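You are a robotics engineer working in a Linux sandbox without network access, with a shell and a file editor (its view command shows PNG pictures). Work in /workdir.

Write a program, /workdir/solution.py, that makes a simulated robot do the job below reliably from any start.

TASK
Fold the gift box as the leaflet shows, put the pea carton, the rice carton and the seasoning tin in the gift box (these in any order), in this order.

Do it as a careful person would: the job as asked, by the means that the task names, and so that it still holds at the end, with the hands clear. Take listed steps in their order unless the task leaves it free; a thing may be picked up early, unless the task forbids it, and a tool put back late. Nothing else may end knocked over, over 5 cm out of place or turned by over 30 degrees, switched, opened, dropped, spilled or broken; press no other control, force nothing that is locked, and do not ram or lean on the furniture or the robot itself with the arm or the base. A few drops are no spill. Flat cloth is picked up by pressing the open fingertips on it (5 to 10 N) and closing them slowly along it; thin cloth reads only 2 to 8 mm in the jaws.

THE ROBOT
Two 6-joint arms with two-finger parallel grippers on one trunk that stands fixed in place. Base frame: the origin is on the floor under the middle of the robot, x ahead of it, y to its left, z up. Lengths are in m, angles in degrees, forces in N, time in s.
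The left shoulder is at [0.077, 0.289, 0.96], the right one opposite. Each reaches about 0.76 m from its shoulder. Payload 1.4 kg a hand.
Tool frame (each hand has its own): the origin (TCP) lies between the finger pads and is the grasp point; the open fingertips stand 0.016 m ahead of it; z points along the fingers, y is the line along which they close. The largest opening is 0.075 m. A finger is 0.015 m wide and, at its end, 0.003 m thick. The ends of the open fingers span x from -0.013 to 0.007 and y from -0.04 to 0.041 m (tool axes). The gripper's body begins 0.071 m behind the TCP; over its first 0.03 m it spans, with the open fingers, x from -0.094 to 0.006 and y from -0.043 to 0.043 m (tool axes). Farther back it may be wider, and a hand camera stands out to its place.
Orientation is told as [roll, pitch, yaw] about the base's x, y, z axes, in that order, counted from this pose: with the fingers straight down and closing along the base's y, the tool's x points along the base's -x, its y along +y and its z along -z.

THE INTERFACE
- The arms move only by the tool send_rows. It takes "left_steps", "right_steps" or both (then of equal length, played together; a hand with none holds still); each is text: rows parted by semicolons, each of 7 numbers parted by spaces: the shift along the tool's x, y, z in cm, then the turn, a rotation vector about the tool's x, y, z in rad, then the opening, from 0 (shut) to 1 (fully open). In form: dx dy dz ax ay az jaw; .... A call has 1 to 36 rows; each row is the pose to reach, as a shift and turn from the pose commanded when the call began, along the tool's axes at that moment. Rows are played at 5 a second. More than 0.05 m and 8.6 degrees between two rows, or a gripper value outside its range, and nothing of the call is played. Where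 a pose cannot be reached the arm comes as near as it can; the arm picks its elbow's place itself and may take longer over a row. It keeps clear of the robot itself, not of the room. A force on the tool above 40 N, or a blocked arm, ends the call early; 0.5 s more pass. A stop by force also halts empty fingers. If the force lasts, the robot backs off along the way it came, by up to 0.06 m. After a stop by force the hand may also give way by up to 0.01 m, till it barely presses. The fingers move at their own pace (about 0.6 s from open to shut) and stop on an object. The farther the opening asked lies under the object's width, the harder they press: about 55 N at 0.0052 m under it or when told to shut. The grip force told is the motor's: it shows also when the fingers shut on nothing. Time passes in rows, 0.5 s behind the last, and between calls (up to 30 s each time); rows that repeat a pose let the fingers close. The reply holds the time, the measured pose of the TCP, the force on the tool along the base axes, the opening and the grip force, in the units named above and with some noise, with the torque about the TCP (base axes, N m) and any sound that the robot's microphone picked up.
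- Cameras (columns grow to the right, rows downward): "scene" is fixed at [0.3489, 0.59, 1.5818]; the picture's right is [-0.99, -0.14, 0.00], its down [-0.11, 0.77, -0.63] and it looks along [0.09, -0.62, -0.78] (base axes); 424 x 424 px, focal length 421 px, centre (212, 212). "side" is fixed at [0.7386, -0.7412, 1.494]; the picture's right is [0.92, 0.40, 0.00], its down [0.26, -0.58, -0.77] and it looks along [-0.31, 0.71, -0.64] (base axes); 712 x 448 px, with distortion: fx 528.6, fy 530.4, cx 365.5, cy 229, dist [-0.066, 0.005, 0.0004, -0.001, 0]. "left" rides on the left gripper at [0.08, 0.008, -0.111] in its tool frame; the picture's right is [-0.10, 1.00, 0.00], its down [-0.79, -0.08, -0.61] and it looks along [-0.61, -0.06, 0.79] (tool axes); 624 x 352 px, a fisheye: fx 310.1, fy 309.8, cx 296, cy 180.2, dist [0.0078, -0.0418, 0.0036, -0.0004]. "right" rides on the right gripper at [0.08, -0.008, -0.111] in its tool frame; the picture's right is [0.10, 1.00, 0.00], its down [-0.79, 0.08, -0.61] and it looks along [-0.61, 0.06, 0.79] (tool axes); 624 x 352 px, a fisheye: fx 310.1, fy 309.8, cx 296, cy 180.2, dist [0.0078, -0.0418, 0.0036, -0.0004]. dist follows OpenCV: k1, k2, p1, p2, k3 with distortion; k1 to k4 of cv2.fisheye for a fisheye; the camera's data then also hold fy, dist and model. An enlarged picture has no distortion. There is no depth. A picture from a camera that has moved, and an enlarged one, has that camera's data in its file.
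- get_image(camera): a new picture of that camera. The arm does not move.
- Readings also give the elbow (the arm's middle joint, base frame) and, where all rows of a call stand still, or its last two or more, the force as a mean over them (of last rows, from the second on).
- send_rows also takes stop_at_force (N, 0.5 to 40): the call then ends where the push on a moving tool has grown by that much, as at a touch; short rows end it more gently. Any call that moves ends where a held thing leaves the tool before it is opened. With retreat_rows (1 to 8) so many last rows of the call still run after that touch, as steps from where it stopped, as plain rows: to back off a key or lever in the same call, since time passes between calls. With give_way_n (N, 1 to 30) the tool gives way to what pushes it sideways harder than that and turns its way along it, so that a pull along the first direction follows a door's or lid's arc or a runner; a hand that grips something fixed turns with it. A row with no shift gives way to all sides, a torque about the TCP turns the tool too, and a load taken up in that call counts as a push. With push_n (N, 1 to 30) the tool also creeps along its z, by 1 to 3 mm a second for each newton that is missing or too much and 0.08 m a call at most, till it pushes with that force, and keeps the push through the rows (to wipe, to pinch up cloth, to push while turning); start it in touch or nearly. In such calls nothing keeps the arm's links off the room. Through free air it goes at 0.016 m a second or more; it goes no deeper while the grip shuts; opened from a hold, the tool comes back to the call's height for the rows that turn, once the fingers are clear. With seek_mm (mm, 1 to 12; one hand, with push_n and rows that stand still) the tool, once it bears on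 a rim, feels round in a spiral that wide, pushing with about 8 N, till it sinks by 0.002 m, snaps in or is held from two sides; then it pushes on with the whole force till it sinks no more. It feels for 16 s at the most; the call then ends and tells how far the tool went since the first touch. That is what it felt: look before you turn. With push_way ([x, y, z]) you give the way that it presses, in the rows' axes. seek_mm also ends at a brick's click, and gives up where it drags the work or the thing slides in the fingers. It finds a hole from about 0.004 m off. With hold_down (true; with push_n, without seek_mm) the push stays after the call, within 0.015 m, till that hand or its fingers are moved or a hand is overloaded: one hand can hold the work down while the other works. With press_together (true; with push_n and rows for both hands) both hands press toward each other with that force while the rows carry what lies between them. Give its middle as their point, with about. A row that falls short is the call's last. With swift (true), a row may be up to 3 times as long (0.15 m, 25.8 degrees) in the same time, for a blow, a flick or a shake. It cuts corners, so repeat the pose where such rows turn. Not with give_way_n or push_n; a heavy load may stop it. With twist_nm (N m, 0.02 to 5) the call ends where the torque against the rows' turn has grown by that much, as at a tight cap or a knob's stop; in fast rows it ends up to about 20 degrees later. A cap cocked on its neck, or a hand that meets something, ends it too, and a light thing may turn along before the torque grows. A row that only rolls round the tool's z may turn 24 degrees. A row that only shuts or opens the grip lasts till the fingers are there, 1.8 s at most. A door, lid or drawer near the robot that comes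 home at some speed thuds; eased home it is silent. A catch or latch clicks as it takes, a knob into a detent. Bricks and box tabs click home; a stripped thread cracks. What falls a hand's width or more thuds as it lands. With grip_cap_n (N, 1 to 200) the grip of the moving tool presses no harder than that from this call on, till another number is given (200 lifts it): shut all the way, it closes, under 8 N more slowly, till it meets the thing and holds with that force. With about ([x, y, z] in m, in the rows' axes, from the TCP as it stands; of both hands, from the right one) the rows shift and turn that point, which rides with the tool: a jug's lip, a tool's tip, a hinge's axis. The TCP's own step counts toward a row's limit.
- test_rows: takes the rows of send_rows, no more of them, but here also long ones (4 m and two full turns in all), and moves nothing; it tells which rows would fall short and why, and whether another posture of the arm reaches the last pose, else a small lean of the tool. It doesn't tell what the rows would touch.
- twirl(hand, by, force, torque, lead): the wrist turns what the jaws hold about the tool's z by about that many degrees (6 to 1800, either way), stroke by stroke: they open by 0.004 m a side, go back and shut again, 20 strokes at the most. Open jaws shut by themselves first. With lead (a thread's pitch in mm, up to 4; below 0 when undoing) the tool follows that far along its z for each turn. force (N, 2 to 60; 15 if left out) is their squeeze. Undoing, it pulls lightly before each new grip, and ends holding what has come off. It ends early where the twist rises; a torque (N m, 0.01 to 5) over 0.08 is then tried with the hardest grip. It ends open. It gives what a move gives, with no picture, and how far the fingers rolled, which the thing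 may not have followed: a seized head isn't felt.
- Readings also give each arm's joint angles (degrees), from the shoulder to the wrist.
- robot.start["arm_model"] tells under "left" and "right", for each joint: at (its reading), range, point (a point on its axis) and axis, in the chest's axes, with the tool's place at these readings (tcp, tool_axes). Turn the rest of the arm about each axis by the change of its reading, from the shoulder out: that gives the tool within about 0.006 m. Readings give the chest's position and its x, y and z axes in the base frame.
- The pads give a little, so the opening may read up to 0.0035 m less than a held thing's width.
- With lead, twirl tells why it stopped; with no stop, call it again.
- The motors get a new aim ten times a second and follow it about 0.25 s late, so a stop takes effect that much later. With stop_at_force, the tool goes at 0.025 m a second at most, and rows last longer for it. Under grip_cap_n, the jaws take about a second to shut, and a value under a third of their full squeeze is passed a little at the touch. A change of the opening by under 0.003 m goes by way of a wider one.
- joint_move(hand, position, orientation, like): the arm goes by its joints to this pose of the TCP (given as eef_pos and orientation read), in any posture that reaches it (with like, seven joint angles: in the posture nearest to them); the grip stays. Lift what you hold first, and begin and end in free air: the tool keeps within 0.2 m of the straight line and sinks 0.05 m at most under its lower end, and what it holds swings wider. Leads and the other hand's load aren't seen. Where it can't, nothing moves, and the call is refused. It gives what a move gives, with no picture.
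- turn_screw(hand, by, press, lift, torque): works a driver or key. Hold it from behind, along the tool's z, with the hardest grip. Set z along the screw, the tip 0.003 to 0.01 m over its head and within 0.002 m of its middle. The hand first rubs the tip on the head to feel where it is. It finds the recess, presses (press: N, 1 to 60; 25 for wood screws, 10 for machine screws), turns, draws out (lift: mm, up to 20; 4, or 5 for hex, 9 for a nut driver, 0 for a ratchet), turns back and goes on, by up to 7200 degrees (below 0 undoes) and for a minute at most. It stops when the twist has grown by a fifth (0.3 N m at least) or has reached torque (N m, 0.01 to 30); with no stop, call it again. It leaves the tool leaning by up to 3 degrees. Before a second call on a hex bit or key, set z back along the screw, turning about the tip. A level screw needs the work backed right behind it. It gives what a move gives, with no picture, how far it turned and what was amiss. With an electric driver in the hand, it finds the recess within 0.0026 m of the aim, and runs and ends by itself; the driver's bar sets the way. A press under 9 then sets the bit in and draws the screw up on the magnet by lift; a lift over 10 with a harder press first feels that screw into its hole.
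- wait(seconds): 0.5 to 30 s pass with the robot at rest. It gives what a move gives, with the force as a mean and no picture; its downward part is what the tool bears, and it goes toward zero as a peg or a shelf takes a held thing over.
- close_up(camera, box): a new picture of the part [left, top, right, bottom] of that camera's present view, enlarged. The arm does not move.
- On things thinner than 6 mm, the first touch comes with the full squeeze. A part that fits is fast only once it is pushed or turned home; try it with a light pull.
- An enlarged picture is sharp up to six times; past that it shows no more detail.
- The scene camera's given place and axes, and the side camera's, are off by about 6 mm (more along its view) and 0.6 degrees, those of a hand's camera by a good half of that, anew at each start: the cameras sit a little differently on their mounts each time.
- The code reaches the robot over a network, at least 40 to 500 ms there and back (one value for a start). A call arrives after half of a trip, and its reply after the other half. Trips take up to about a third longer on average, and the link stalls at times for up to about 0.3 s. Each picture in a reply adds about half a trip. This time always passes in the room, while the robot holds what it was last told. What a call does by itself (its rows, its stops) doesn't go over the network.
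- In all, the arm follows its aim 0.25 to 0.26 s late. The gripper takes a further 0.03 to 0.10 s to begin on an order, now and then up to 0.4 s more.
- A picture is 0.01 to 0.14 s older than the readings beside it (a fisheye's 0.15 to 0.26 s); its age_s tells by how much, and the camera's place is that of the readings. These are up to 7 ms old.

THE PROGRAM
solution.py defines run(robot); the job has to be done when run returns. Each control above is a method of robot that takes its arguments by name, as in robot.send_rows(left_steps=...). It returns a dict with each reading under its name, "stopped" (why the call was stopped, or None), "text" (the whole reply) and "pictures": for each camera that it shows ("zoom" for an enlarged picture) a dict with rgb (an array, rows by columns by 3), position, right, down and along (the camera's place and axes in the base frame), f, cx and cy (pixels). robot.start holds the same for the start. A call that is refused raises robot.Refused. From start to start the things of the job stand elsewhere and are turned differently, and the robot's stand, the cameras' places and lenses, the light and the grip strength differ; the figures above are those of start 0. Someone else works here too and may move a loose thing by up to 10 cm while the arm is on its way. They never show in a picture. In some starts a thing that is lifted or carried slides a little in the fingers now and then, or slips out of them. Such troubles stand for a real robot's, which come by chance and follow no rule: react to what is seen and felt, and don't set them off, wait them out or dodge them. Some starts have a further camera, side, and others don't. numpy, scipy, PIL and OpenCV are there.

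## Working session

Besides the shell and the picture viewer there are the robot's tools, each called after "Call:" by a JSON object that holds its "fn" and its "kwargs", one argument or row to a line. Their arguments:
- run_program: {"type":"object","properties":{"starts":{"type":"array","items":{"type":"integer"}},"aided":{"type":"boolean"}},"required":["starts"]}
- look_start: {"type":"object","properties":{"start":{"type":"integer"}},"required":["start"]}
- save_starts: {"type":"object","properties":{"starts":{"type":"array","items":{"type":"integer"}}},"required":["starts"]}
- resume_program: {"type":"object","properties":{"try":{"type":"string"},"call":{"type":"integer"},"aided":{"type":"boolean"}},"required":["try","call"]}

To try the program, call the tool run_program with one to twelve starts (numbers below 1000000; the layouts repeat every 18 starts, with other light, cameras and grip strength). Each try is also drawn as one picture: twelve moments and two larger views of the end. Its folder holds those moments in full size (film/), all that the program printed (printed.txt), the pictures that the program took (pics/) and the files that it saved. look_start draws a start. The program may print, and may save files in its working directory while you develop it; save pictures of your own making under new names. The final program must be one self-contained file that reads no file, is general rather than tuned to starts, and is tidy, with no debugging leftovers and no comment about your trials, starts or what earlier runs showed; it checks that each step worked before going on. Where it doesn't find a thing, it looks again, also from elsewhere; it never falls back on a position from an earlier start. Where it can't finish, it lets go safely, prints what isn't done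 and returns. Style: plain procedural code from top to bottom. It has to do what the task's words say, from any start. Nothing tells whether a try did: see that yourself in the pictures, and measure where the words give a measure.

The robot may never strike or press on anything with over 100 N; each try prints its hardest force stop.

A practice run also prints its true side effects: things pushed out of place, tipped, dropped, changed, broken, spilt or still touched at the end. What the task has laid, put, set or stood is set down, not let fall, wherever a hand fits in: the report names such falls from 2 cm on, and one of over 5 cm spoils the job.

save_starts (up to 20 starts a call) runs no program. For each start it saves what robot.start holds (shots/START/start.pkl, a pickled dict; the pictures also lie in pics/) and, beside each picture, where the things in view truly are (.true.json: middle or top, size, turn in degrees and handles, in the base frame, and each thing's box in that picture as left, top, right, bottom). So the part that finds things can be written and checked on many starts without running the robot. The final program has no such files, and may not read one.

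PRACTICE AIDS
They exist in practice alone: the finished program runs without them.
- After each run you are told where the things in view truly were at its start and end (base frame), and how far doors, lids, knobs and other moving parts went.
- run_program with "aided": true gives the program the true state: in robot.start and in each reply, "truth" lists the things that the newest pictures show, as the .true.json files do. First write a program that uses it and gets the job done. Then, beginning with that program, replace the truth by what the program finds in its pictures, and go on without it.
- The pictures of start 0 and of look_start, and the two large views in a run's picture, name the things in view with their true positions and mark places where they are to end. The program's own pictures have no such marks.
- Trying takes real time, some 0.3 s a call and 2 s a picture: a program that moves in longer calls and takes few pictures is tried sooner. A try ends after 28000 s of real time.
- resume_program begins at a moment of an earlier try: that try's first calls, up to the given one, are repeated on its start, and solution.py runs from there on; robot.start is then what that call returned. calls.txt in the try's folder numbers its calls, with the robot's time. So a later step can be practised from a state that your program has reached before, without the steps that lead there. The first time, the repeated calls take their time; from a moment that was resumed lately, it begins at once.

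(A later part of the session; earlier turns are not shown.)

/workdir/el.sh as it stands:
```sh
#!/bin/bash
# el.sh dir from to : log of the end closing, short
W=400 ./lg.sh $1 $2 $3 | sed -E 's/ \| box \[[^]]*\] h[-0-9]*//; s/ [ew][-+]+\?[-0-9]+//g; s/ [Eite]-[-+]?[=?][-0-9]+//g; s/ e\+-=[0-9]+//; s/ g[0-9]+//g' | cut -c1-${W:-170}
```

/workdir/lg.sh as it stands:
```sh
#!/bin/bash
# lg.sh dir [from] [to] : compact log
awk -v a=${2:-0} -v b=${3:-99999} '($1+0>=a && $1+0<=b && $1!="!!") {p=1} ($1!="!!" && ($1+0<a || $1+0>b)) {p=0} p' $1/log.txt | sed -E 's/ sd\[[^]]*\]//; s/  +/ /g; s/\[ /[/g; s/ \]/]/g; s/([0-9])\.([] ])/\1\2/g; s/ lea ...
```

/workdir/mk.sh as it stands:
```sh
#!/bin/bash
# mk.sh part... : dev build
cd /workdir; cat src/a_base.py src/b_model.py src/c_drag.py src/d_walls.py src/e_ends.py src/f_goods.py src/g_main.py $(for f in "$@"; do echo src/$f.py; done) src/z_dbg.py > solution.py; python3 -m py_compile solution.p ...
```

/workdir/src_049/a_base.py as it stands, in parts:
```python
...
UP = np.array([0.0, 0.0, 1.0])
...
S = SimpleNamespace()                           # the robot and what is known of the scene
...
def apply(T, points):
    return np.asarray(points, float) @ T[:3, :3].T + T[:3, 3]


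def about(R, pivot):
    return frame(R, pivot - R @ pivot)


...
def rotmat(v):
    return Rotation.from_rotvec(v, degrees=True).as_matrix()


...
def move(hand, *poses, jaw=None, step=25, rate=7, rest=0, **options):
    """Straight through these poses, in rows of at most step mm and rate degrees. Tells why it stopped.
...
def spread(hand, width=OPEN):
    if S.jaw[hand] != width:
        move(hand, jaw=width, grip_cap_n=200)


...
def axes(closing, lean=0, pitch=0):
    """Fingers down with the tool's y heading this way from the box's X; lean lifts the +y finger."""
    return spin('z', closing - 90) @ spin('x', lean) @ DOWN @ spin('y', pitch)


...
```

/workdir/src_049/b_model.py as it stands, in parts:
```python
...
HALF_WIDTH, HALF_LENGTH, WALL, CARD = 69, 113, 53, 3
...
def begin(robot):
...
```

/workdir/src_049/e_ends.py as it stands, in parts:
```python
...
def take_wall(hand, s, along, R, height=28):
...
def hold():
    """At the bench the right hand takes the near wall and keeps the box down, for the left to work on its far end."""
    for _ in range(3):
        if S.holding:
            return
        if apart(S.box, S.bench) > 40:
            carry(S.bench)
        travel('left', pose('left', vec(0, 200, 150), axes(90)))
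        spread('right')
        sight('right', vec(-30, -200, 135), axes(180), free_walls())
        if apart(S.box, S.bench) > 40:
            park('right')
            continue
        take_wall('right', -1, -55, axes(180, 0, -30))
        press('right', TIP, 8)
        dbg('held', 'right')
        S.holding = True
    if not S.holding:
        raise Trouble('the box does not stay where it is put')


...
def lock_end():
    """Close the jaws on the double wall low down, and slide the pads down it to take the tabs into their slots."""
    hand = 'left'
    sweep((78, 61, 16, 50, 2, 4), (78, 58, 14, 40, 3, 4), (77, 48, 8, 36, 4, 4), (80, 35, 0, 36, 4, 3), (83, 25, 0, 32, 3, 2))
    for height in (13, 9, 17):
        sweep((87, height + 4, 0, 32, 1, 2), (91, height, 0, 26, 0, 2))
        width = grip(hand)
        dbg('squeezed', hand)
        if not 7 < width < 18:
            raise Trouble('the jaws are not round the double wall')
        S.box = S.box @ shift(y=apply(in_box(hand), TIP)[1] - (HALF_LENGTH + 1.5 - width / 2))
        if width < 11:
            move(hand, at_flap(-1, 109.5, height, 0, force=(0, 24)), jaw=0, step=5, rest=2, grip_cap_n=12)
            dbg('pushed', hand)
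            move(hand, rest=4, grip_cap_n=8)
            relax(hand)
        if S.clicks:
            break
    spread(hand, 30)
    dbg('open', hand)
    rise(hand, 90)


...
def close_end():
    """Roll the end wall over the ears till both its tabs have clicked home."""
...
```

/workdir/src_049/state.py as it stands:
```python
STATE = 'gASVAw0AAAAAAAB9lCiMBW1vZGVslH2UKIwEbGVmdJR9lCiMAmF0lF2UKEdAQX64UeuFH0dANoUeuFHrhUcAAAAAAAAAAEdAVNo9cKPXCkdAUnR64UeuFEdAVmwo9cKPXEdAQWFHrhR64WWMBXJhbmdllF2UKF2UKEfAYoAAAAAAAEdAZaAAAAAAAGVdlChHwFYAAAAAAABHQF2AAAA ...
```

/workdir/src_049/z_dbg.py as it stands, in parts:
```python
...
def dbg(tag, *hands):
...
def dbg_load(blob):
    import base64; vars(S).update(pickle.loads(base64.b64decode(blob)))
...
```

```bash
cd /workdir && for s in 1 24 26 4 23; do echo == $s; grep -E "good[0-9]+ |astride \[|down |plan " runs/049_start$s/log.txt | awk '$1>480' | sed -E 's/ \| box.*//' | cut -c1-130 | head -19; done
```

```text
== 1
 505 good44 rice match 0.93 at [ 544.6 -244.8  764.1] yaw 89 err [11.6 -4.8 -7.9] 7
 505 good45 seas match 0.63 at [129.  156.5 769. ] yaw 1 err [-346.   505.5   -3. ] 9
 505 good46 pea  match 0.97 at [ 457.4 -234.   765.9] yaw 87 err [ 7.4 -5.  -6.1] 5
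 506 good47 seas match 0.94 at [ 488.7 -365.5  766.7] yaw -4 err [ 13.7 -16.5  -5.3] 4
 525 plan pea carton (90, 90, 0, 0)
 527 good51 pea  match 0.97 at [ 451.1 -226.2  759.4] yaw 84 err [  1.1   2.8 -12.6] 2
 531 astride [-2.2 -0.   8.6] | r tip [-204.2 -255.2   12. ] lean 0.1 F [ 1. -0.  2.] o74.4 g0
 541 down -5.2 | r tip [ -1.9 -57.8  12.4] lean -0.1 F [ 0. -0. -1.] o43.7 g46
 546 plan rice carton (270, 90, 0, 0)
 548 good54 rice match 0.98 at [ 529.6 -240.   771.8] yaw 82 err [-3.4  0.  -0.2] 0
 552 astride [-2.9 -0.  14.5] | r tip [-143.  -341.1   30.4] lean 0.7 F [-0. -1.  1.] o74.6 g0
 562 down -0.6 | r tip [-2.2 56.6 22.9] lean 0.1 F [3. 1. 2.] o43.7 g45
 568 plan seasoning tin (180, 180, 0, 0)
 570 good57 seas match 0.98 at [ 475.  -348.4  760.3] yaw 2 err [ -0.    0.6 -11.7] 10
 574 astride [-3.6 -0.   9.4] | r tip [-293.9 -349.6   13.7] lean -0.0 F [ 0. -1.  1.] o74.6 g0
 584 down 3.3 | r tip [ 3.6 -9.3 21.7] lean -0.7 F [ 0. -1.  2.] o47.1 g42
 590 good60 seas match 0.95 at [352.4  77.5 774.2] yaw -3 err [-4.6  8.5  9.2] -56
 590 good61 rice match 0.99 at [309. 122. 769.] yaw 52 err [ 0. 22.  4.] -2
 590 good62 pea  match 0.87 at [413.8  71.9 759.2] yaw 54 err [13.8 28.9 -5.8] -1
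== 24
 529 good51 rice match 0.89 at [ 428.  -278.4  764.6] yaw 12 err [ 0.  -0.4 -7.4] 6
 529 good52 seas match 0.48 at [ 643.8 -113.1  773.2] yaw 16 err [ 95.8 193.9   1.2] -80
 529 good53 pea  match 0.86 at [ 447.4 -370.9  756.6] yaw 6 err [ 10.4  -9.9 -15.4] 0
 531 good54 seas match 0.62 at [ 656.5 -123.5  772.9] yaw 12 err [108.5 183.5   0.9] -84
 532 good55 seas match 0.95 at [ 530.5 -288.6  757.4] yaw 11 err [-17.5  18.4 -14.6] -85
 550 plan pea carton (90, 90, 0, -10)
 552 good59 pea  match 0.97 at [ 429.5 -355.7  764.4] yaw 9 err [-7.5  5.3 -7.6] 3
 555 astride [-2.8  0.  11.2] | r tip [-300.3 -299.9   19.2] lean -0.1 F [-1. -0.  2.] o74.5 g0
 564 down 0.7 | r tip [ -1.9 -58.7  20.5] lean -0.1 F [-0.  0.  2.] o44.1 g41
 570 plan rice carton (90, 90, 0, -10)
 571 good62 rice match 0.97 at [ 420.4 -278.1  760.4] yaw 9 err [ -7.6  -0.1 -11.6] 3
 575 astride [-3.2 -0.  10.3] | r tip [-250.6 -238.    14.2] lean 0.0 F [1. 0. 0.] o74.9 g0
 584 down 0.4 | r tip [-1.5 58.3 19.2] lean 0.0 F [1. 1. 3.] o43.7 g42
 589 plan seasoning tin (180, 180, 0, 0)
 591 good65 seas match 0.95 at [ 548.  -295.5  757.7] yaw -2 err [ -0.   11.5 -14.3] 82
 595 astride [-2.8  0.  12.5] | r tip [-189.1 -360.9   14.3] lean -0.5 F [ 1. -1.  0.] o74.9 g0
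 600 plan seasoning tin (180, 180, 0, 0)
 601 good66 seas match 0.95 at [ 471.6 -311.   765.3] yaw -24 err [-1.4  1.  -6.7] 62
 601 plan seasoning tin (180, 180, 0, 0)
== 26
 578 good49 rice match 0.85 at [ 555.6 -235.1  768.4] yaw 11 err [13.6 32.9 -3.6] 66
 578 good50 pea  match 0.98 at [ 622.6 -210.4  760.9] yaw -232 err [ 11.6   9.6 -11.1] 2
 578 good51 seas match 0.97 at [ 513.5 -141.5  763.4] yaw 11 err [ 2.5  7.5 -8.6] -24
 597 plan pea carton (270, 90, 8, -20)
 600 good55 pea  match 0.89 at [ 606.6 -200.   764.4] yaw -232 err [-4.4 20.  -7.6] 3
 604 astride [-3.9  0.  13. ] | r tip [ -87.1 -368.5   19.9] lean 7.8 F [-1.  1.  0.] o74.9 g0
 613 down -7.9 | r tip [ -2.9 -57.4  12.8] lean 0.3 F [-0.  1. -1.] o44.1 g42
 619 plan rice carton (90, 90, 0, -10)
 621 good58 rice match 0.98 at [ 545.3 -260.2  763.8] yaw -231 err [ 3.3  7.8 -8.2] 4
 621 plan rice carton (90, 90, 0, -10)
 623 good59 rice match 0.98 at [ 544.9 -269.5  764.7] yaw -233 err [ 2.9 -1.5 -7.3] 2
 627 astride [-2.7  0.  10.9] | r tip [-182.2 -350.6   19.2] lean 0.2 F [-0. -0.  1.] o74.9 g0
 637 down -6.2 | r tip [-2.3 56.9 13.3] lean 0.0 F [ 0.  1. -0.] o43.7 g44
 643 plan seasoning tin (0, 180, 0, 0)
 645 good62 seas match 0.99 at [ 508.8 -145.3  764.9] yaw -18 err [-2.2  3.7 -7.1] -53
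 649 astride [-2.7  0.  10.9] | r tip [ -99.4 -249.8   19.8] lean 0.2 F [-0. -1. -0.] o74.5 g0
 660 down -4.9 | r tip [ 0.4 -1.8 15. ] lean -0.2 F [1. 1. 1.] o47.6 g45
 666 good65 rice match 0.99 at [309.1 115.  767. ] yaw 56 err [ 7.1 18.   2. ] 1
 666 good66 pea  match 0.91 at [429.2  60.1 758.1] yaw 51 err [16.2 13.1 -6.9] -1
== 4
 490 plan pea carton (270, 90, 0, -10)
 492 good47 pea  match 0.97 at [ 376.8 -210.   764.1] yaw -242 err [-2.2 -7.  -7.9] -3
 495 astride [-2.4 -0.  11.3] | r tip [-195.4 -201.3   19. ] lean 0.3 F [-1.  1.  1.] o74.8 g0
 505 down -4.7 | r tip [  1.4 -58.4  15.2] lean -0.3 F [-2.  1. -0.] o43.8 g40
 510 plan rice carton (270, 90, 0, -10)
 512 good50 rice match 0.98 at [ 305.9 -251.8  765.8] yaw -243 err [-1.1 -5.8 -6.2] -4
 515 astride [-2.8  0.  10.5] | r tip [-277.8 -170.9   19.9] lean -0.1 F [-1. -0. -0.] o74.8 g0
 524 down -6.5 | r tip [-2.8 58.7 12.6] lean -0.2 F [-1. -0. -1.] o43.8 g40
 530 plan seasoning tin (45, 0, 0, 0)
 532 good53 seas match 0.96 at [ 285.4 -131.8  758.8] yaw 30 err [  1.4  -7.8 -13.2] -1
 535 astride [-2.1 -0.  10.1] | r tip [-195.5  -80.    12.9] lean 0.1 F [1. 0. 1.] o74.8 g0
 544 down -6.7 | r tip [ 0.1  1.5 12.4] lean -0.1 F [ 0.  0. -0.] o47.3 g40
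 549 good56 pea  match 0.92 at [392.1  47.6 767.2] yaw 53 err [7.1 3.6 2.2] -2
 549 good57 seas match 0.98 at [340.1  76.8 771.1] yaw 21 err [ 2.1 -5.2  6.1] -3
 549 good58 rice match 0.99 at [289.  120.1 769.7] yaw 52 err [5.  7.1 4.7] -2
== 23
 546 good41 pea  match 0.96 at [ 518.7 -196.1  766.8] yaw 0 err [ 4.7 -6.1 -5.2] -3
 546 good42 seas match 0.97 at [ 402.2 -241.6  765.8] yaw -14 err [ 1.2 -2.6 -6.2] 73
 546 good43 rice match 0.00
 548 good44 rice match 0.65 at [ 522.9 -285.1  762. ] yaw -183 err [  3.9 -11.1 -10. ] -6
 550 good45 rice match 0.98 at [ 529.8 -282.   767.9] yaw 2 err [10.8 -8.  -4.1] -1
 572 plan pea carton (90, 90, 0, -20)
 574 good49 pea  match 0.97 at [ 517.4 -188.9  765.6] yaw 1 err [ 3.4  1.1 -6.4] -2
 578 astride [-3.8 -0.  11.2] | r tip [-146.8 -251.5   19.8] lean -0.1 F [-3.  1. -0.] o74.4 g0
 589 down -6.7 | r tip [ -2.1 -58.6  12.5] lean -0.0 F [-2.  1.  1.] o43.6 g41
 595 plan rice carton (90, 90, 0, -10)
 598 good52 rice match 0.99 at [ 523.  -273.3  764.4] yaw 2 err [ 4.   0.7 -7.6] -1
 602 astride [-3.8 -0.   9.9] | r tip [-211.5 -305.4   17.7] lean -0.0 F [0. 0. 0.] o74.8 g0
 613 down 2.9 | r tip [-2.  59.1 21.3] lean 0.2 F [-1. -0.  1.] o43.6 g41
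 619 plan seasoning tin (45, 180, 0, 0)
 622 good55 seas match 0.97 at [ 402.6 -240.5  760.6] yaw 14 err [  1.6  -1.5 -11.4] -80
 626 astride [-1.7 -0.   9.7] | r tip [-251.3 -197.8   14.3] lean 0.0 F [ 0. -1.  0.] o74.8 g0
 637 down 1.3 | r tip [ 0.4 -1.6 19.9] lean -0.4 F [-0. -0.  0.] o47.2 g40
 644 good58 pea  match 0.90 at [465.3  48.6 773.4] yaw 54 err [11.3 11.6  8.4] -1
 644 good59 seas match 0.98 at [396.8  78.5 769. ] yaw 9 err [-7.2 -2.5  4. ] 74
```

```bash
cd /workdir && W=220 ./el.sh runs/049_start26 380 445; for s in 1 4 20 23 24 26; do grep -E "lifted|held \| r" runs/049_start$s/log.txt | sed -E 's/\| l tip[^|]*//; s/ [ewEit][-+]+[=?][-0-9]+//g' | cut -c1-140; done
```

```text
 381 fit37 140/0.000 d[1.8 -5.1 1.2 0.1 0 -1.3] w+ 89~1(88) w- 89~1(90)
 381 SAVE state038
 384 fit39 135/0.000 d[-0.6 5.6 0.9 0.4 0.1 0.4] E+ 0~2(0) t+ 0~4(0) i+ 1~4(-0)
 392 lifted | l tip [-0.9 248.9 23.6] lean -42.1 F [-1 -1 0] o0.0 | r tip [-84.7 -59.6 46.3] F [0 1 0] o2.1 t5 e++=92 w-=85 w+=88
 394 under | l tip [-1.9 201.1 22.3] lean -42.2 F [2 2 -0] o0.0 | r tip [-84.6 -59.7 46.2] F [0 1 0] o2.1 t5 e++=92 w-=86
 396 lowered | l tip [-2.1 201 22.1] lean -42.3 F [0 2 -0] o0.0 | r tip [-80 -48.1 29.9] F [-1 -2 6] o2.1 t0 e++=92 w-=90
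 401 upright | l tip [-9 81.7 46.2] lean -18.2 F [1 -0 -0] o0.0 t0 e++=92 w-=90 w+=88
 401 TROUBLE close_end: the end flap does not come upright | l tip [-9 81.7 46.2] lean -18.2 F [1 -0 -0] o0.0 | r tip [-79.7 -48.1 30] F [0 -1 6] o2.1 t0 e++=92 w-=90 w+=88
 415 fit40 139/0.000 d[-14.8 11.5 0.8 0.1 -1.2 1.5] w+ 88~2(88) w- 86~1(83)
 421 take | r tip [-69.9 -53.8 29.7] F [-1 -1 -0] o2.1 t0 e++=92 w-=89 w+=88
 424 held | r tip [-69.8 -55.4 27.3] F [2 2 9] o2.1 t0 e++=92 w-=89 w+=88
 426 fit41 135/0.000 d[12.2 1.2 -0.9 0.1 -0.4 -1.8] E+ 0~2(1) t+ 1~4(0) i+ 2~4(-0)
 435 lifted | l tip [0.2 249.3 23.5] lean -41.7 F [-0 0 0] o0.0 | r tip [-78.1 -63.1 45.2] F [0 3 -1] o2.1 t9 w-=88 w+=88
 437 under | l tip [-1.5 202.5 21.6] lean -41.9 F [2 2 -1] o0.0 | r tip [-78.5 -63.1 44.5] F [0 2 0] o2.1 t9 e++=92 w-=88
 439 lowered | l tip [0.4 204.4 20] lean -41.4 F [0 2 -1] o0.0 | r tip [-79.8 -60.6 27.4] F [2 3 8] o2.1 t0 e++=92 E+=14 i+=7 t+=8 w-=89
 444 upright | l tip [-1.1 107.9 56.1] lean -13.0 F [2 8 10] o0.0 t0 e++=92 E+=91 t+=4 w-=88 w+=88
 191 held | r tip [-70.8 -54.8  26.2] lean -0.0 F [ 0. -0.  9.] o2.1 g51 | box [353, 233, 742] h90 t0
 293 held | r tip [-72.1 -55.6  25.1] lean 0.0 F [1. 1. 8.] o2.1 g51 | box [352, 242, 742] h90 t0
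 363 lifted | r tip [-79.4 -47.6  44. ] lean 0.7 F [2. 2. 0.] o2.1 g50 | box [346, 241, 766] h89 t9
 446 held | r tip [-68.7 -55.3  26.7] lean -0.0 F [-0.  1.  7.] o2.1 g51 | box [354, 238, 742] h89 t0
 456 lifted | r tip [-74.8 -51.6  42.7] lean 0.2 F [ 1.  3. -1.] o2.1 g51 | box [348, 236, 763] h89 t9
 179 held | r tip [-69.4 -56.4  26.9] lean -0.4 F [1. 1. 8.] o2.0 g57 | box [355, 231, 742] h87 t0
 273 held | r tip [-71.5 -54.1  28.1] lean -0.7 F [-0. -3.  7.] o2.0 g58 | box [346, 233, 741] h88 t0
 341 lifted | r tip [-78.1 -62.2  46.6] lean 1.4 F [1. 2. 0.] o2.0 g58 | box [339, 233, 767] h87 t9
 415 held | r tip [-68.1 -55.6  26.1] lean -0.4 F [ 1. -1.  7.] o2.0 g58 | box [342, 239, 742] h86 t0
 425 lifted | r tip [-66.2 -65.1  43.2] lean 0.3 F [ 1.  2. -1.] o2.0 g58 | box [337, 239, 767] h87 t9
 197 held | r tip [-70.1 -55.4  28. ] lean -0.2 F [0. 1. 7.] o2.0 g58 | box [345, 251, 742] h86 t0
 298 held | r tip [-72.4 -56.1  26.8] lean -0.1 F [-0.  1.  7.] o2.1 g58 | box [338, 249, 741] h86 t0
 370 lifted | r tip [-85.8 -44.8  44.4] lean -0.4 F [-0.  1. -1.] o2.0 g58 | box [337, 247, 765] h86 t9
 528 held | r tip [-71.8 -55.2  27.4] lean -0.2 F [1. 3. 8.] o2.0 g58 | box [337, 237, 742] h86 t0
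 685 held | r tip [-70.1 -55.9  27.1] lean -0.0 F [-1.  1.  8.] o2.0 g58 | box [331, 231, 742] h86 t0
 210 held | r tip [-68.7 -54.6  27. ] lean -0.1 F [ 0. -2.  8.] o2.0 g59 | box [366, 242, 742] h88 t0
 316 held | r tip [-72.9 -55.6  27.4] lean -0.3 F [-1. -1.  8.] o2.0 g60 | box [354, 242, 742] h89 t0
 392 lifted | r tip [-74.6 -59.5  44.8] lean 0.6 F [ 0.  1. -0.] o2.0 g59 | box [348, 239, 765] h88 t9
 480 held | r tip [-67.9 -54.5  27.3] lean -0.1 F [-1. -4.  8.] o2.0 g59 | box [372, 248, 745] h88 t3
 492 lifted | r tip [-74.3 -57.6  43.1] lean 0.5 F [ 1.  1. -0.] o2.0 g60 | box [365, 246, 764] h88 t9
 235 held | r tip [-67.8 -56.   26.7] lean -0.4 F [1. 0. 7.] o2.3 g54 | box [347, 238, 742] h87 t0
 329 held | r tip [-70.6 -54.6  27.6] lean -0.6 F [0. 1. 8.] o1.9 g53 | box [341, 237, 742] h86 t0
 396 lifted | r tip [-68.5 -70.4  46.7] lean -0.6 F [-0.  1. -1.] o1.9 g53 | box [341, 236, 771] h86 t9
 472 held | r tip [-69.  -55.8  27.6] lean -0.6 F [0. 0. 8.] o2.3 g53 | box [348, 241, 742] h86 t0
 481 lifted | r tip [-62.2 -66.7  45.2] lean -0.5 F [ 1.  1. -2.] o2.3 g53 | box [343, 242, 771] h87 t9
 219 held | r tip [-67.4 -54.2  27.3] lean -0.4 F [1. 2. 7.] o2.1 g57 | box [346, 245, 742] h87 t0
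 320 held | r tip [-70.7 -54.8  28. ] lean -0.3 F [1. 2. 8.] o2.1 g57 | box [339, 241, 742] h87 t0
 392 lifted | r tip [-84.7 -59.6  46.3] lean -0.5 F [0. 1. 0.] o2.1 g57 | box [338, 234, 750] h85 t5
 424 held | r tip [-69.8 -55.4  27.3] lean -0.4 F [2. 2. 9.] o2.1 g55 | box [343, 247, 742] h84 t0
 435 lifted | r tip [-78.1 -63.1  45.2] lean -1.2 F [ 0.  3. -1.] o2.1 g55 | box [343, 246, 766] h85 t9
 515 held | r tip [-67.6 -56.2  25.8] lean 0.1 F [-0.  2.  8.] o2.1 g57 | box [345, 242, 742] h87 t0
 526 lifted | r tip [-81.  -66.   43.6] lean 0.1 F [ 1.  3. -2.] o2.1 g58 | box [341, 240, 765] h87 t9
```

```bash
cd /workdir && awk '$1>386 && $1<402' runs/049_start26/moves.txt | cut -c1-200; grep -h -A3 "stopped" runs/049_start{1,26,4}/log.txt | cut -c1-230
```

```text
386.1 l at [333.5 359.4 888.8] rpy [ 1.6  0.  -4.2] aim-at [ 0.3  0.1 -0. ] rot [-0.   0.2 -0.1] F [ 0.5  0.1 -0.7] M [0.03, 0.01, 0.0] o0.0 g40 q [ -9.  14. 110.  56.  92. -14.]
387.5 l at [364.8 505.3 815.3] rpy [-40.7 -12.3   7.1] aim-at [ 2.5 -2.1 -0.1] rot [-0.5 -0.3 -0. ] F [-2.1 -3.4  0.9] M [0.05, 0.02, 0.0] o0.0 g41 q [-46.  54.  72.  74.  52. -50.]
388.8 l at [365.3 500.3 782.5] rpy [-40.6 -12.6   7.1] aim-at [ 1.6 -2.1 -3.3] rot [-0.7 -0.1 -0.1] F [ 1.1  1.9 -0.5] M [0.04, 0.02, 0.03] o0.0 g41 q [-45.  57.  76.  68.  52. -50.]
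389.6 l at [366.  497.4 779. ] rpy [-41.4 -12.5   7.2] aim-at [ 2.2 -0.9 -2.4] rot [-0.4 -0.1 -0. ] F [-0.4 -1.  -0.3] M [0.02, 0.03, 0.03] o0.0 g41 q [-45.  57.  76.  68.  52. -50.]
391.9 r at [264.8 174.3 798.4] rpy [  0.1 -42.   88.4] aim-at [1.8 2.2 5.1] rot [ 1.1 -0.1  0. ] F [0.2 0.9 0.1] M [-0.09, -0.06, -0.02] o2.1 g57 q [ 63.  42.  98.   1.  73. -20.]
393.6 l at [361.7 449.6 777.5] rpy [-41.5 -12.5   7. ] aim-at [ 1.8 -1.3  1.7] rot [ 0.2 -0.1  0.2] F [ 1.7  1.9 -0.5] M [-0.02, 0.03, -0.03] o0.0 g41 q [-41.  50.  91.  57.  50. -45.]
396.3 r at [270.5 187.2 783.4] rpy [  0.  -34.   89.4] aim-at [-18.8 -40.2 -38.7] rot [-9.8  3.5  0.1] F [-1.  -1.8  6.1] M [0.62, -0.11, -0.17] o2.1 g57 q [ 64.  49.  84.  16.  76. -21.]
400.6 l at [351.2 325.2 805. ] rpy [-16.3   2.3  -3.2] aim-at [ 0.   0.6 -0.7] rot [ 0.5  0.1 -0.2] F [ 1.3 -0.3 -0.1] M [-0.02, 0.03, 0.01] o0.0 g41 q [-11.  31. 109.  46.  75. -15.]
   !! ['stopped in row 4 (left hand): the force on the tool passed its limit at 40 N (the readings are from after the stop); the commanded']
  21 drag | l tip [-135.7 -128.6    5.1] lean -0.4 F [-0.  1.  1.] o74.9 g0 | box [357, 235, 742] h142 t0 
  25 fit9 14/0.121 d[ 3.6 -1.2  1.1 -0.3 -0.7 -2.2] sd[9.2 9.  3.6] 
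  25 fit10 138/0.000 d[-1.   3.2  0.2  0.2  0.7 -0.9] sd[2.4 1.6 0.9] 
--
   !! ['stopped in row 7 (left hand): the force on the tool passed its limit at 40 N (the readings are from after the stop); the commanded']
  86    tilt | l tip [ 81.6 -11.6  25.7] lean -38.9 F [-1. -2.  1.] o53.6 g0 | box [323, 317, 741] h-9 t0 w+=22
  90 fit19 128/0.000 d[ 1.5  3.5  1.3  0.5 -0.4 -0.2] sd[2.9 1.9 1.7] w+ 19~3(22) w- -0~2(0)
  96 astride | l tip [104.7  -7.5  14.2] lean 44.9 F [ 2. -1.  3.] o30.4 g0 | box [323, 318, 741] h-9 t0 w+=22
--
   !! ['stopped in row 1 (left hand): the force on the tool passed its limit at 40 N (the readings are from after the stop); the commanded']
 118 pinch | l tip [-89.    4.7   3.7] lean -3.0 F [0. 0. 0.] o70.2 g0 | box [321, 301, 741] h7 t0 e+-?-18 e++=-18 w+=86
 121    tilt | l tip [-74.1  10.1  16.1] lean 36.4 F [-1. -0. 22.] o41.8 g0 | box [322, 299, 741] h7 t0 e+-=-18 e++=-18 w-=20 w+=86
 125 fit18 96/0.000 d[ 2.6 -6.5  6.3 -2.4 -1.5 -0.1] sd[3.4 2.6 1.7] w- 17~3(20) w+ 88~2(86)
```

```bash
cd /workdir && python3 - <<'E'
import re
p='src/e_ends.py'; s=open(p).read()
s=s.replace("""        take_wall('right', -1, -55, axes(180, 0, -30))
""","""        take_wall('right', -1, -55, axes(180, -3, -30))     # a wall leaning inward would bar the end's top strip
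""")
s=s.replace("""        if S.clicks:
            break
    spread(hand, 30)
""","""        if S.clicks:
            break
        if height == 13:
            move('right', about(rotmat(-3 * S.box[:3, 1]), apply(S.box, (-HALF_WIDTH, 0, 0))) @ S.aim['right'])
    spread(hand, 30)
""")
open(p,'w').write(s)
E
cat > src/x6.py <<'E'


def run(robot):
    begin(robot); dbg_load(STATE)
    try:
        close_end()
        dbg('CLOSED', 'left')
    except (Trouble, robot.Refused) as trouble:
        dbg('GAVE UP %s' % trouble)
E
./st.sh runs/049_start20/state032.pkl; ./mk.sh state x6; sed -n 205,210p runs/049_start20/calls.txt
```

```text
205 356.8 s send_rows
206 358.1 s send_rows
207 359.5 s joint_move
208 359.6 s get_image
209 361.8 s joint_move
210 362.1 s get_image
```

Call:
{"fn": "resume_program", "kwargs": {
  "try": "049_start20",
  "call": 208,
  "aided": true
}}

```text
start 20: the program ran to its end; ended at 510 s after 88 calls; force stops 0; side effects: gift back is still touched; picture: runs/050_start20/film.png
truly, at the start (base frame, m): gift box middle [0.415, 0.25, 0.741], turned 74.0 degrees; pea carton middle [0.499, -0.177, 0.772], turned -56.0 degrees; gift box inside top [0.411, 0.251, 0.743], turned 74.0 degrees; rice carton middle [0.429, -0.224, 0.772], turned -56.0 degrees; seasoning tin middle [0.399, -0.104, 0.772], turned -146.0 degrees; gift box left back ear middle [0.285, 0.141, 0.741], turned to 0.0 degrees (shut 90.0, open 0.0); gift box back wall middle [0.323, 0.276, 0.741], turned to 0.0 degrees (shut 90.0, open 0.0); gift box left outer wall middle [0.376, 0.115, 0.741], turned to 0.0 degrees (shut 90.0, open 0.0); gift box left wall top middle [0.368, 0.087, 0.741], turned to 0.0 degrees (shut 90.0, open 0.0);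 gift box left inner wall middle [0.36, 0.058, 0.741], turned to 0.0 degrees (shut 90.0, open 0.0); gift box left front ear middle [0.466, 0.088, 0.741], turned to 0.0 degrees (shut 90.0, open 0.0); gift box front wall middle [0.507, 0.223, 0.741], turned to 0.0 degrees (shut 90.0, open 0.0); gift box right back ear middle [0.363, 0.411, 0.741], turned to 0.0 degrees (shut 90.0, open 0.0); maple board middle [0.437, -0.16, 0.745], turned -146.0 degrees; gift box right outer wall middle [0.454, 0.384, 0.741], turned to 0.0 degrees (shut 90.0, open 0.0); gift box right wall top middle [0.462, 0.413, 0.741], turned to 0.0 degrees (shut 90.0, open 0.0)
truly, at the end (base frame, m): gift box middle [0.344, 0.242, 0.742], turned 85.0 degrees; pea carton middle [0.499, -0.177, 0.772], turned -56.0 degrees; gift box inside top [0.34, 0.242, 0.743], turned 85.0 degrees; rice carton middle [0.429, -0.224, 0.772], turned -56.0 degrees; seasoning tin middle [0.399, -0.104, 0.772], turned -146.0 degrees; gift box left back ear middle [0.293, 0.135, 0.77], turned to 87.8 degrees (shut 90.0, open 0.0); gift box back wall middle [0.272, 0.248, 0.768], turned to 83.2 degrees (shut 90.0, open 0.0); gift box right inner wall middle [0.355, 0.362, 0.798], turned to 71.8 degrees (shut 90.0, open 0.0); gift box left outer wall middle [0.332, 0.102, 0.742], turned to 0.9 degrees (shut 90.0, open 0.0); gift box right wall top middle [0.357, 0.387, 0.787], turned to 37.9 degrees (shut 90.0, open 0.0); gift box right back ear middle [0.313, 0.357, 0.77], turned to 86.8 degrees (shut 90.0, open 0.0); gift box left front ear middle [0.375, 0.126, 0.77], turned to 84.3 degrees (shut 90.0, open 0.0); gift box left wall top middle [0.329, 0.073, 0.742], turned to 1.0 degrees (shut 90.0, open 0.0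); gift box right outer wall middle [0.355, 0.371, 0.763], turned to 52.1 degrees (shut 90.0, open 0.0); gift box right front ear middle [0.394, 0.348, 0.77], turned to 89.0 degrees (shut 90.0, open 0.0); gift box left inner wall middle [0.326, 0.044, 0.744], turned to 1.1 degrees (shut 90.0, open 0.0)
truly, parts that move: gift box left back ear turns from 90 (shut) to 0 (open) degrees: 0 at the start, -6.3 to 157.6 on the way, 87.8 at the end; gift box back wall turns from 90 (shut) to 0 (open) degrees: 0 at the start, -0.1 to 139 on the way, 83.2 at the end; gift box left outer wall turns from 90 (shut) to 0 (open) degrees: 0 at the start, -0.1 to 5.1 on the way, 0.9 at the end; gift box left wall top turns from 90 (shut) to 0 (open) degrees: 0 at the start, -0.1 to 2.2 on the way, 1 at the end; gift box left inner wall turns from 90 (shut) to 0 (open) degrees: 0 at the start, 0 to 1.8 on the way, 1.1 at the end; gift box left front ear turns from 90 (shut) to 0 (open) degrees: 0 at the start, -48.5 to 144.6 on the way, 84.3 at the end; gift box front wall turns from 90 (shut) to 0 (open) degrees: 0 at the start, -0.1 to 153.6 on the way, 84.8 at the end; gift box right back ear turns from 90 (shut) to 0 (open) degrees: 0 at the start, -6.3 to 147.9 on the way, 86.8 at the end
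```

```bash
cd /workdir && ./el.sh runs/050_start20 0 600 | head -40
```

```text
 361 fit1 149/0.000 d[-0.8 -7.8 0.3 0.2 -0.7 0.4] E+ -0~2(0) t+ -0~4(0) i+ 0~4(-0)
 369 lifted | l tip [-1 249.5 23.9] lean -42.0 F [-0 -0 1] o0.0 | r tip [-85.9 -44.7 44.4] F [1 1 -0] o2.0 t9 w-=92 w+=85
 371 under | l tip [0.7 208.1 22.2] lean -40.7 F [1 3 -0] o0.0 | r tip [-85.8 -46.3 43.5] F [-0 0 -1] o2.0 t9 e++=89 w-=92
 374 lowered | l tip [0.9 207.2 21.7] lean -40.6 F [0 2 0] o0.0 | r tip [-86.4 -42.1 26.8] F [1 2 7] o2.1 t0 e++=89 E+=18 i+=7 t+=8 w-=92
 378 upright | l tip [0.7 112 53.5] lean -12.2 F [1 8 8] o0.0 t0 e++=92 E+=91 t+=6 w-=92 w+=85
 381 swept | l tip [1.4 140.4 67.2] lean -13.9 F [-1 2 0] o59.9 t0 e++=92 E+=90 i+=4 t+=7 w-=92
 383 swept | l tip [2.5 111.2 54.1] lean -17.8 F [0 2 4] o60.1 t0 e++=92 E+=90 i+=12 t+=54 w-=92
 386 swept | l tip [3.6 94.9 33.4] F [-0 2 5] o32.1 t0 e++=92 E+=90 i+=60 t+=68 w-=92 w+=85
 388 swept | l tip [2.1 102.3 16.3] F [0 -2 4] o27.2 t0 e++=92 E+=90 i+=87 t+=67 w-=92 w+=85
 389 squeezed | l tip [2.6 107.3 14.3] F [1 2 4] o8.5 t0 e++=90 E+=90 i+=112 t+=68 w-=92 w+=85
 392 pushed | l tip [2.2 110.1 0.9] F [1 1 12] o9.2 t0 e++=90 E+=90 i+=113 t+=67 w-=92 w+=85
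 397 swept | l tip [-0.8 103.5 5.6] F [-1 -1 -0] o26.4 t1 e++=89 E+=88 i+=104 t+=56 w-=92 w+=85
 398 squeezed | l tip [0.1 109.8 5.8] F [-0 3 0] o8.5 t1 e++=90 E+=90 i+=119 t+=61 w-=92 w+=85
 401 pushed | l tip [0.9 110.4 1.7] F [0 1 16] o8.9 t0 e++=90 E+=90 i+=118 t+=61 w-=91 w+=85
 406 swept | l tip [-1.5 104.3 11.3] F [-1 -0 0] o26.2 t1 e++=89 E+=88 i+=108 t+=50 w-=91 w+=85
 408 squeezed | l tip [0.4 109.7 11.6] F [-1 3 -0] o8.4 t1 e++=90 E+=90 i+=120 t+=60 w-=91 w+=85
 410 pushed | l tip [1.4 110.8 7.6] F [0 2 14] o8.8 t0 e++=90 E+=90 i+=119 t+=61 w-=91 w+=85
 414 open | l tip [0.2 109.7 2.9] F [-1 -1 -0] o30.1 t0 e++=89 E+=89 i+=107 t+=57 w-=90 w+=85
 418 fit2 153/0.000 d[1.6 4.2 -0.6 -0.3 -0.7 -0] E+ 48~2(52) t+ 52~3(38) i+ 61~4(71)
 426 upright | l tip [-1.6 85.7 56.7] lean -33.8 F [2 8 -0] o60.3 t0 e++=91 E+=90 i+=70 t+=38 w-=90 w+=85
 428 swept | l tip [-0.4 87.3 50.3] lean -22.6 F [-1 2 1] o60.0 t0 e++=91 E+=90 i+=70 t+=38 w-=90 w+=85
 432 swept | l tip [3.3 98.1 28.2] F [2 3 2] o31.6 t0 e++=91 E+=90 i+=91 t+=48 w-=90 w+=85
 434 swept | l tip [-0.1 104.4 13.3] F [-0 -0 1] o26.4 t0 e++=89 E+=88 i+=104 t+=53 w-=90 w+=85
 435 squeezed | l tip [0.8 109.5 13.4] F [1 3 2] o8.4 t0 e++=90 E+=90 i+=121 t+=59 w-=90 w+=85
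 438 pushed | l tip [0.3 110.7 1.4] F [-0 0 12] o9.1 t0 e++=90 E+=90 i+=118 t+=62 w-=90 w+=85
 444 swept | l tip [-2.3 103.6 5.9] F [-0 -1 -0] o25.8 t0 e++=89 E+=89 i+=107 t+=53 w-=87 w+=85
 445 squeezed | l tip [-1.8 110.3 5.9] F [-1 3 0] o8.4 t0 e++=90 E+=90 i+=120 t+=60 w-=87 w+=85
 448 pushed | l tip [-1.3 110.9 3.2] F [-2 2 15] o8.9 t0 e++=90 E+=90 i+=119 t+=61 w-=87 w+=85
 453 swept | l tip [-3.7 105 11.1] F [-0 1 -2] o24.1 t5 e++=90 E+=89 i+=111 t+=51 w-=92 w+=85
 454 squeezed | l tip [-3.2 110.8 11.6] F [1 4 0] o8.4 t4 e++=90 E+=90 i+=120 t+=60 w-=91 w+=85
 456 pushed | l tip [-1.7 111.1 3.8] F [-0 1 13] o8.9 t0 e++=90 E+=90 i+=119 t+=61 w-=88 w+=85
 460 open | l tip [-1.7 109 2] F [-1 -1 1] o30.2 t0 e++=89 E+=89 i+=107 t+=56 w-=88 w+=85
 464 fit3 141/0.000 d[0.1 6.7 -0.7 -0.8 -0.4 -0.4] E+ 49~2(52) t+ 52~3(38) i+ 61~4(71)
 472 upright | l tip [-1.5 83.5 56.7] lean -34.0 F [-0 4 -1] o60.4 t0 e++=90 E+=90 i+=71 t+=38 w-=87 w+=85
 474 swept | l tip [0.5 86.9 50.9] lean -22.8 F [-1 3 1] o60.2 t0 e++=90 E+=90 i+=71 t+=38 w-=87 w+=85
 477 swept | l tip [4.5 96.9 29.1] F [0 1 2] o31.9 t0 e++=90 E+=90 i+=91 t+=47 w-=87 w+=85
 479 swept | l tip [2.5 104.1 14] F [-1 -0 1] o26.2 t0 e++=89 E+=88 i+=104 t+=53 w-=87 w+=85
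 481 squeezed | l tip [3.3 109.3 13.9] F [0 2 3] o8.3 t0 e++=90 E+=90 i+=119 t+=61 w-=87 w+=85
 483 pushed | l tip [2.7 111.1 1.2] F [1 2 12] o9.1 t0 e++=90 E+=90 i+=118 t+=62 w-=87 w+=85
 489 swept | l tip [1.2 104.1 6.4] F [1 -0 1] o25.7 t0 e++=90 E+=89 i+=106 t+=54 w-=84 w+=85
```

```bash
cd /workdir && cat > src/x6.py <<'E'


def run(robot):
    begin(robot); dbg_load(STATE)
    try:
        move('right', about(rotmat(-3 * S.box[:3, 1]), apply(S.box, (-HALF_WIDTH, 0, 0))) @ S.aim['right'])
        close_end()
        dbg('CLOSED', 'left')
    except (Trouble, robot.Refused) as trouble:
        dbg('GAVE UP %s' % trouble)
E
./mk.sh state x6
```

```text
(no output)
```

Call:
{"fn": "resume_program", "kwargs": {
  "try": "049_start20",
  "call": 208,
  "aided": true
}}

```text
start 20: the program ran to its end; ended at 416 s after 33 calls; force stops 0; side effects: gift back is still touched; picture: runs/051_start20/film.png
truly, at the start (base frame, m): gift box middle [0.415, 0.25, 0.741], turned 74.0 degrees; pea carton middle [0.499, -0.177, 0.772], turned -56.0 degrees; gift box inside top [0.411, 0.251, 0.743], turned 74.0 degrees; rice carton middle [0.429, -0.224, 0.772], turned -56.0 degrees; seasoning tin middle [0.399, -0.104, 0.772], turned -146.0 degrees; gift box left back ear middle [0.285, 0.141, 0.741], turned to 0.0 degrees (shut 90.0, open 0.0); gift box back wall middle [0.323, 0.276, 0.741], turned to 0.0 degrees (shut 90.0, open 0.0); gift box left outer wall middle [0.376, 0.115, 0.741], turned to 0.0 degrees (shut 90.0, open 0.0); gift box left wall top middle [0.368, 0.087, 0.741], turned to 0.0 degrees (shut 90.0, open 0.0); gift box left inner wall middle [0.36, 0.058, 0.741], turned to 0.0 degrees (shut 90.0, open 0.0); gift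 box left front ear middle [0.466, 0.088, 0.741], turned to 0.0 degrees (shut 90.0, open 0.0); gift box front wall middle [0.507, 0.223, 0.741], turned to 0.0 degrees (shut 90.0, open 0.0); gift box right back ear middle [0.363, 0.411, 0.741], turned to 0.0 degrees (shut 90.0, open 0.0); maple board middle [0.437, -0.16, 0.745], turned -146.0 degrees; gift box right outer wall middle [0.454, 0.384, 0.741], turned to 0.0 degrees (shut 90.0, open 0.0); gift box right wall top middle [0.462, 0.413, 0.741], turned to 0.0 degrees (shut 90.0, open 0.0)
truly, at the end (base frame, m): gift box middle [0.34, 0.241, 0.742], turned 84.0 degrees; pea carton middle [0.499, -0.177, 0.772], turned -56.0 degrees; gift box inside top [0.336, 0.241, 0.743], turned 84.0 degrees; rice carton middle [0.429, -0.224, 0.772], turned -56.0 degrees; seasoning tin middle [0.399, -0.104, 0.772], turned -146.0 degrees; gift box left back ear middle [0.291, 0.134, 0.768], turned to 87.8 degrees (shut 90.0, open 0.0); gift box back wall middle [0.271, 0.248, 0.768], turned to 87.9 degrees (shut 90.0, open 0.0); gift box left outer wall middle [0.327, 0.102, 0.742], turned to 0.9 degrees (shut 90.0, open 0.0); gift box right wall top middle [0.351, 0.351, 0.795], turned to 87.8 degrees (shut 90.0, open 0.0); gift box left front ear middle [0.369, 0.125, 0.769], turned to 84.4 degrees (shut 90.0, open 0.0); gift box left wall top middle [0.324, 0.072, 0.743], turned to 1.3 degrees (shut 90.0, open 0.0); gift box right back ear middle [0.312, 0.354, 0.768], turned to 89.6 degrees (shut 90.0, open 0.0); gift box right inner wall middle [0.351, 0.347, 0.769], turned to 91.4 degrees (shut 90.0, open 0.0); gift box right outer wall middle [0.352, 0.354, 0.768], turned to 89.4 degrees (shut 90.0, open 0.0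); gift box right front ear middle [0.391, 0.347, 0.769], turned to 89.6 degrees (shut 90.0, open 0.0); gift box left inner wall middle [0.321, 0.043, 0.744], turned to 1.3 degrees (shut 90.0, open 0.0)
truly, parts that move: gift box left back ear turns from 90 (shut) to 0 (open) degrees: 0 at the start, 0 to 87.8 on the way, 87.8 at the end; gift box back wall turns from 90 (shut) to 0 (open) degrees: 0 at the start, 0 to 91.9 on the way, 87.9 at the end; gift box left outer wall turns from 90 (shut) to 0 (open) degrees: 0 at the start, 0 to 4.5 on the way, 0.9 at the end; gift box left wall top turns from 90 (shut) to 0 (open) degrees: 0 at the start, 0 to 1.9 on the way, 1.3 at the end; gift box left inner wall turns from 90 (shut) to 0 (open) degrees: 0 at the start, 0 to 1.6 on the way, 1.3 at the end; gift box left front ear turns from 90 (shut) to 0 (open) degrees: 0 at the start, 0 to 84.5 on the way, 84.4 at the end; gift box front wall turns from 90 (shut) to 0 (open) degrees: 0 at the start, 0 to 86.8 on the way, 86.7 at the end; gift box right back ear turns from 90 (shut) to 0 (open) degrees: 0 at the start, 0 to 97.6 on the way, 89.6 at the end
```

```bash
cd /workdir && ./el.sh runs/051_start20 0 600 | head -24
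```

```text
 362 fit1 152/0.000 d[-1.7 -7 0.9 0.2 -0.6 0.6] E+ 0~2(0) t+ -1~4(0) i+ -0~4(-0)
 371 lifted | l tip [-0.7 249.8 22.2] lean -42.2 F [-0 0 -0] o0.0 | r tip [-89.3 -46 45.6] lean -2.4 F [0 1 -0] o2.0 t9 w-=90 w+=85
 372 under | l tip [-1.1 206.4 21] lean -41.2 F [0 2 -1] o0.0 | r tip [-89.9 -47.2 44.8] lean -2.2 F [0 1 -1] o2.0 t9 e++=89 w-=90
 375 lowered | l tip [0 207.3 19.6] lean -40.9 F [1 3 -1] o0.0 | r tip [-89.6 -44 27.1] F [-0 -1 10] o2.0 t0 e++=89 E+=16 i+=7 t+=8 w-=91
 379 upright | l tip [0.6 110.4 51.9] lean -12.0 F [2 7 4] o0.0 t0 e++=92 E+=91 t+=5 w-=90 w+=85
 382 swept | l tip [2 140.7 68.1] lean -13.7 F [1 2 -1] o59.9 t1 e++=94 E+=91 i+=5 t+=7 w-=91
 384 swept | l tip [2 113 54.1] lean -17.2 F [0 2 3] o60.0 t0 e++=95 E+=91 i+=12 t+=53 w-=90
 387 swept | l tip [3.6 96 34.5] F [0 2 6] o32.0 t0 e++=93 E+=90 i+=20 t+=99 w-=90 w+=86
 389 swept | l tip [2.7 103.1 19.5] F [2 -2 4] o26.0 t0 e++=92 E+=90 i+=52 t+=99 w-=90 w+=87
 390 squeezed | l tip [2.6 107.3 16.4] F [1 5 3] o11.2 t0 e++=91 E+=90 i+=108 t+=68 w-=90 w+=87
 393 swept | l tip [-0.2 104.9 9.5] F [1 -0 1] o26.5 t0 e++=89 E+=88 i+=84 t+=75 w-=88 w+=87
 394 squeezed | l tip [0.6 109.9 10] F [1 2 2] o8.5 t0 e++=90 E+=90 i+=112 t+=68 w-=88 w+=87
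 !! ['heard: click, click']
 397 pushed | l tip [0.6 111 1] F [1 1 14] o9.4 t0 e++=90 E+=90 i+=100 t+=80 w-=88 w+=87
 401 open | l tip [0.7 111.8 1.2] F [-0 1 0] o30.2 t0 e++=90 E+=90 i+=99 t+=80 w-=88 w+=87
 410 top | l tip [-3.7 107.9 52.4] F [-2 -0 18] o69.9 t0 e++=90 E+=90 i+=91 t+=88 w-=88 w+=87
 415 fit2 119/0.000 d[4.3 6.3 -2.6 -0.8 -0.3 -0.6] E+ 88~1(89) t+ 87~5(88) i+ 93~5(91)
 415 CLOSED | l tip [-35.2 116.9 132.5] F [-0 -1 -0] o75.0 t0 e++=90 E+=89 i+=91 t+=88 w-=88
```

```bash
cd /workdir && python3 - <<'E'
p='src/e_ends.py'; s=open(p).read()
s=s.replace("axes(180, -3, -30))","axes(180, -4, -30))")
s=s.replace("""        if height == 13:
            move('right', about(rotmat(-3 * S.box[:3, 1]), apply(S.box, (-HALF_WIDTH, 0, 0))) @ S.aim['right'])
""","")
open(p,'w').write(s)
import cv2,numpy as np,glob
fs=['runs/049_start1/g062.png','runs/049_start1/g061.png','runs/049_start26/g066.png','runs/049_start4/g056.png']
fs+=sorted(glob.glob('runs/049_start24/g*.png'))[-3:-1]
print(fs)
im=[cv2.imread(f) for f in fs]
cv2.imwrite('v.png',np.vstack([np.hstack(im[i:i+2]) for i in (0,2,4)]))
E
grep -E "good" runs/049_start24/log.txt | tail -3
```

```text
['runs/049_start1/g062.png', 'runs/049_start1/g061.png', 'runs/049_start26/g066.png', 'runs/049_start4/g056.png', 'runs/049_start24/g089.png', 'runs/049_start24/g090.png']
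 696 good89 pea  match 0.85 at [502.   58.2 764.3] yaw 75 err [ 43.    7.2 -23.7] 5
 696 good90 seas match 0.97 at [412.3  69.4 774.8] yaw 21 err [ 10.3 -17.6   9.8] 48
 696 good91 rice match 0.99 at [366.9 111.6 767.7] yaw 72 err [15.9 -1.4  2.7] 1
```

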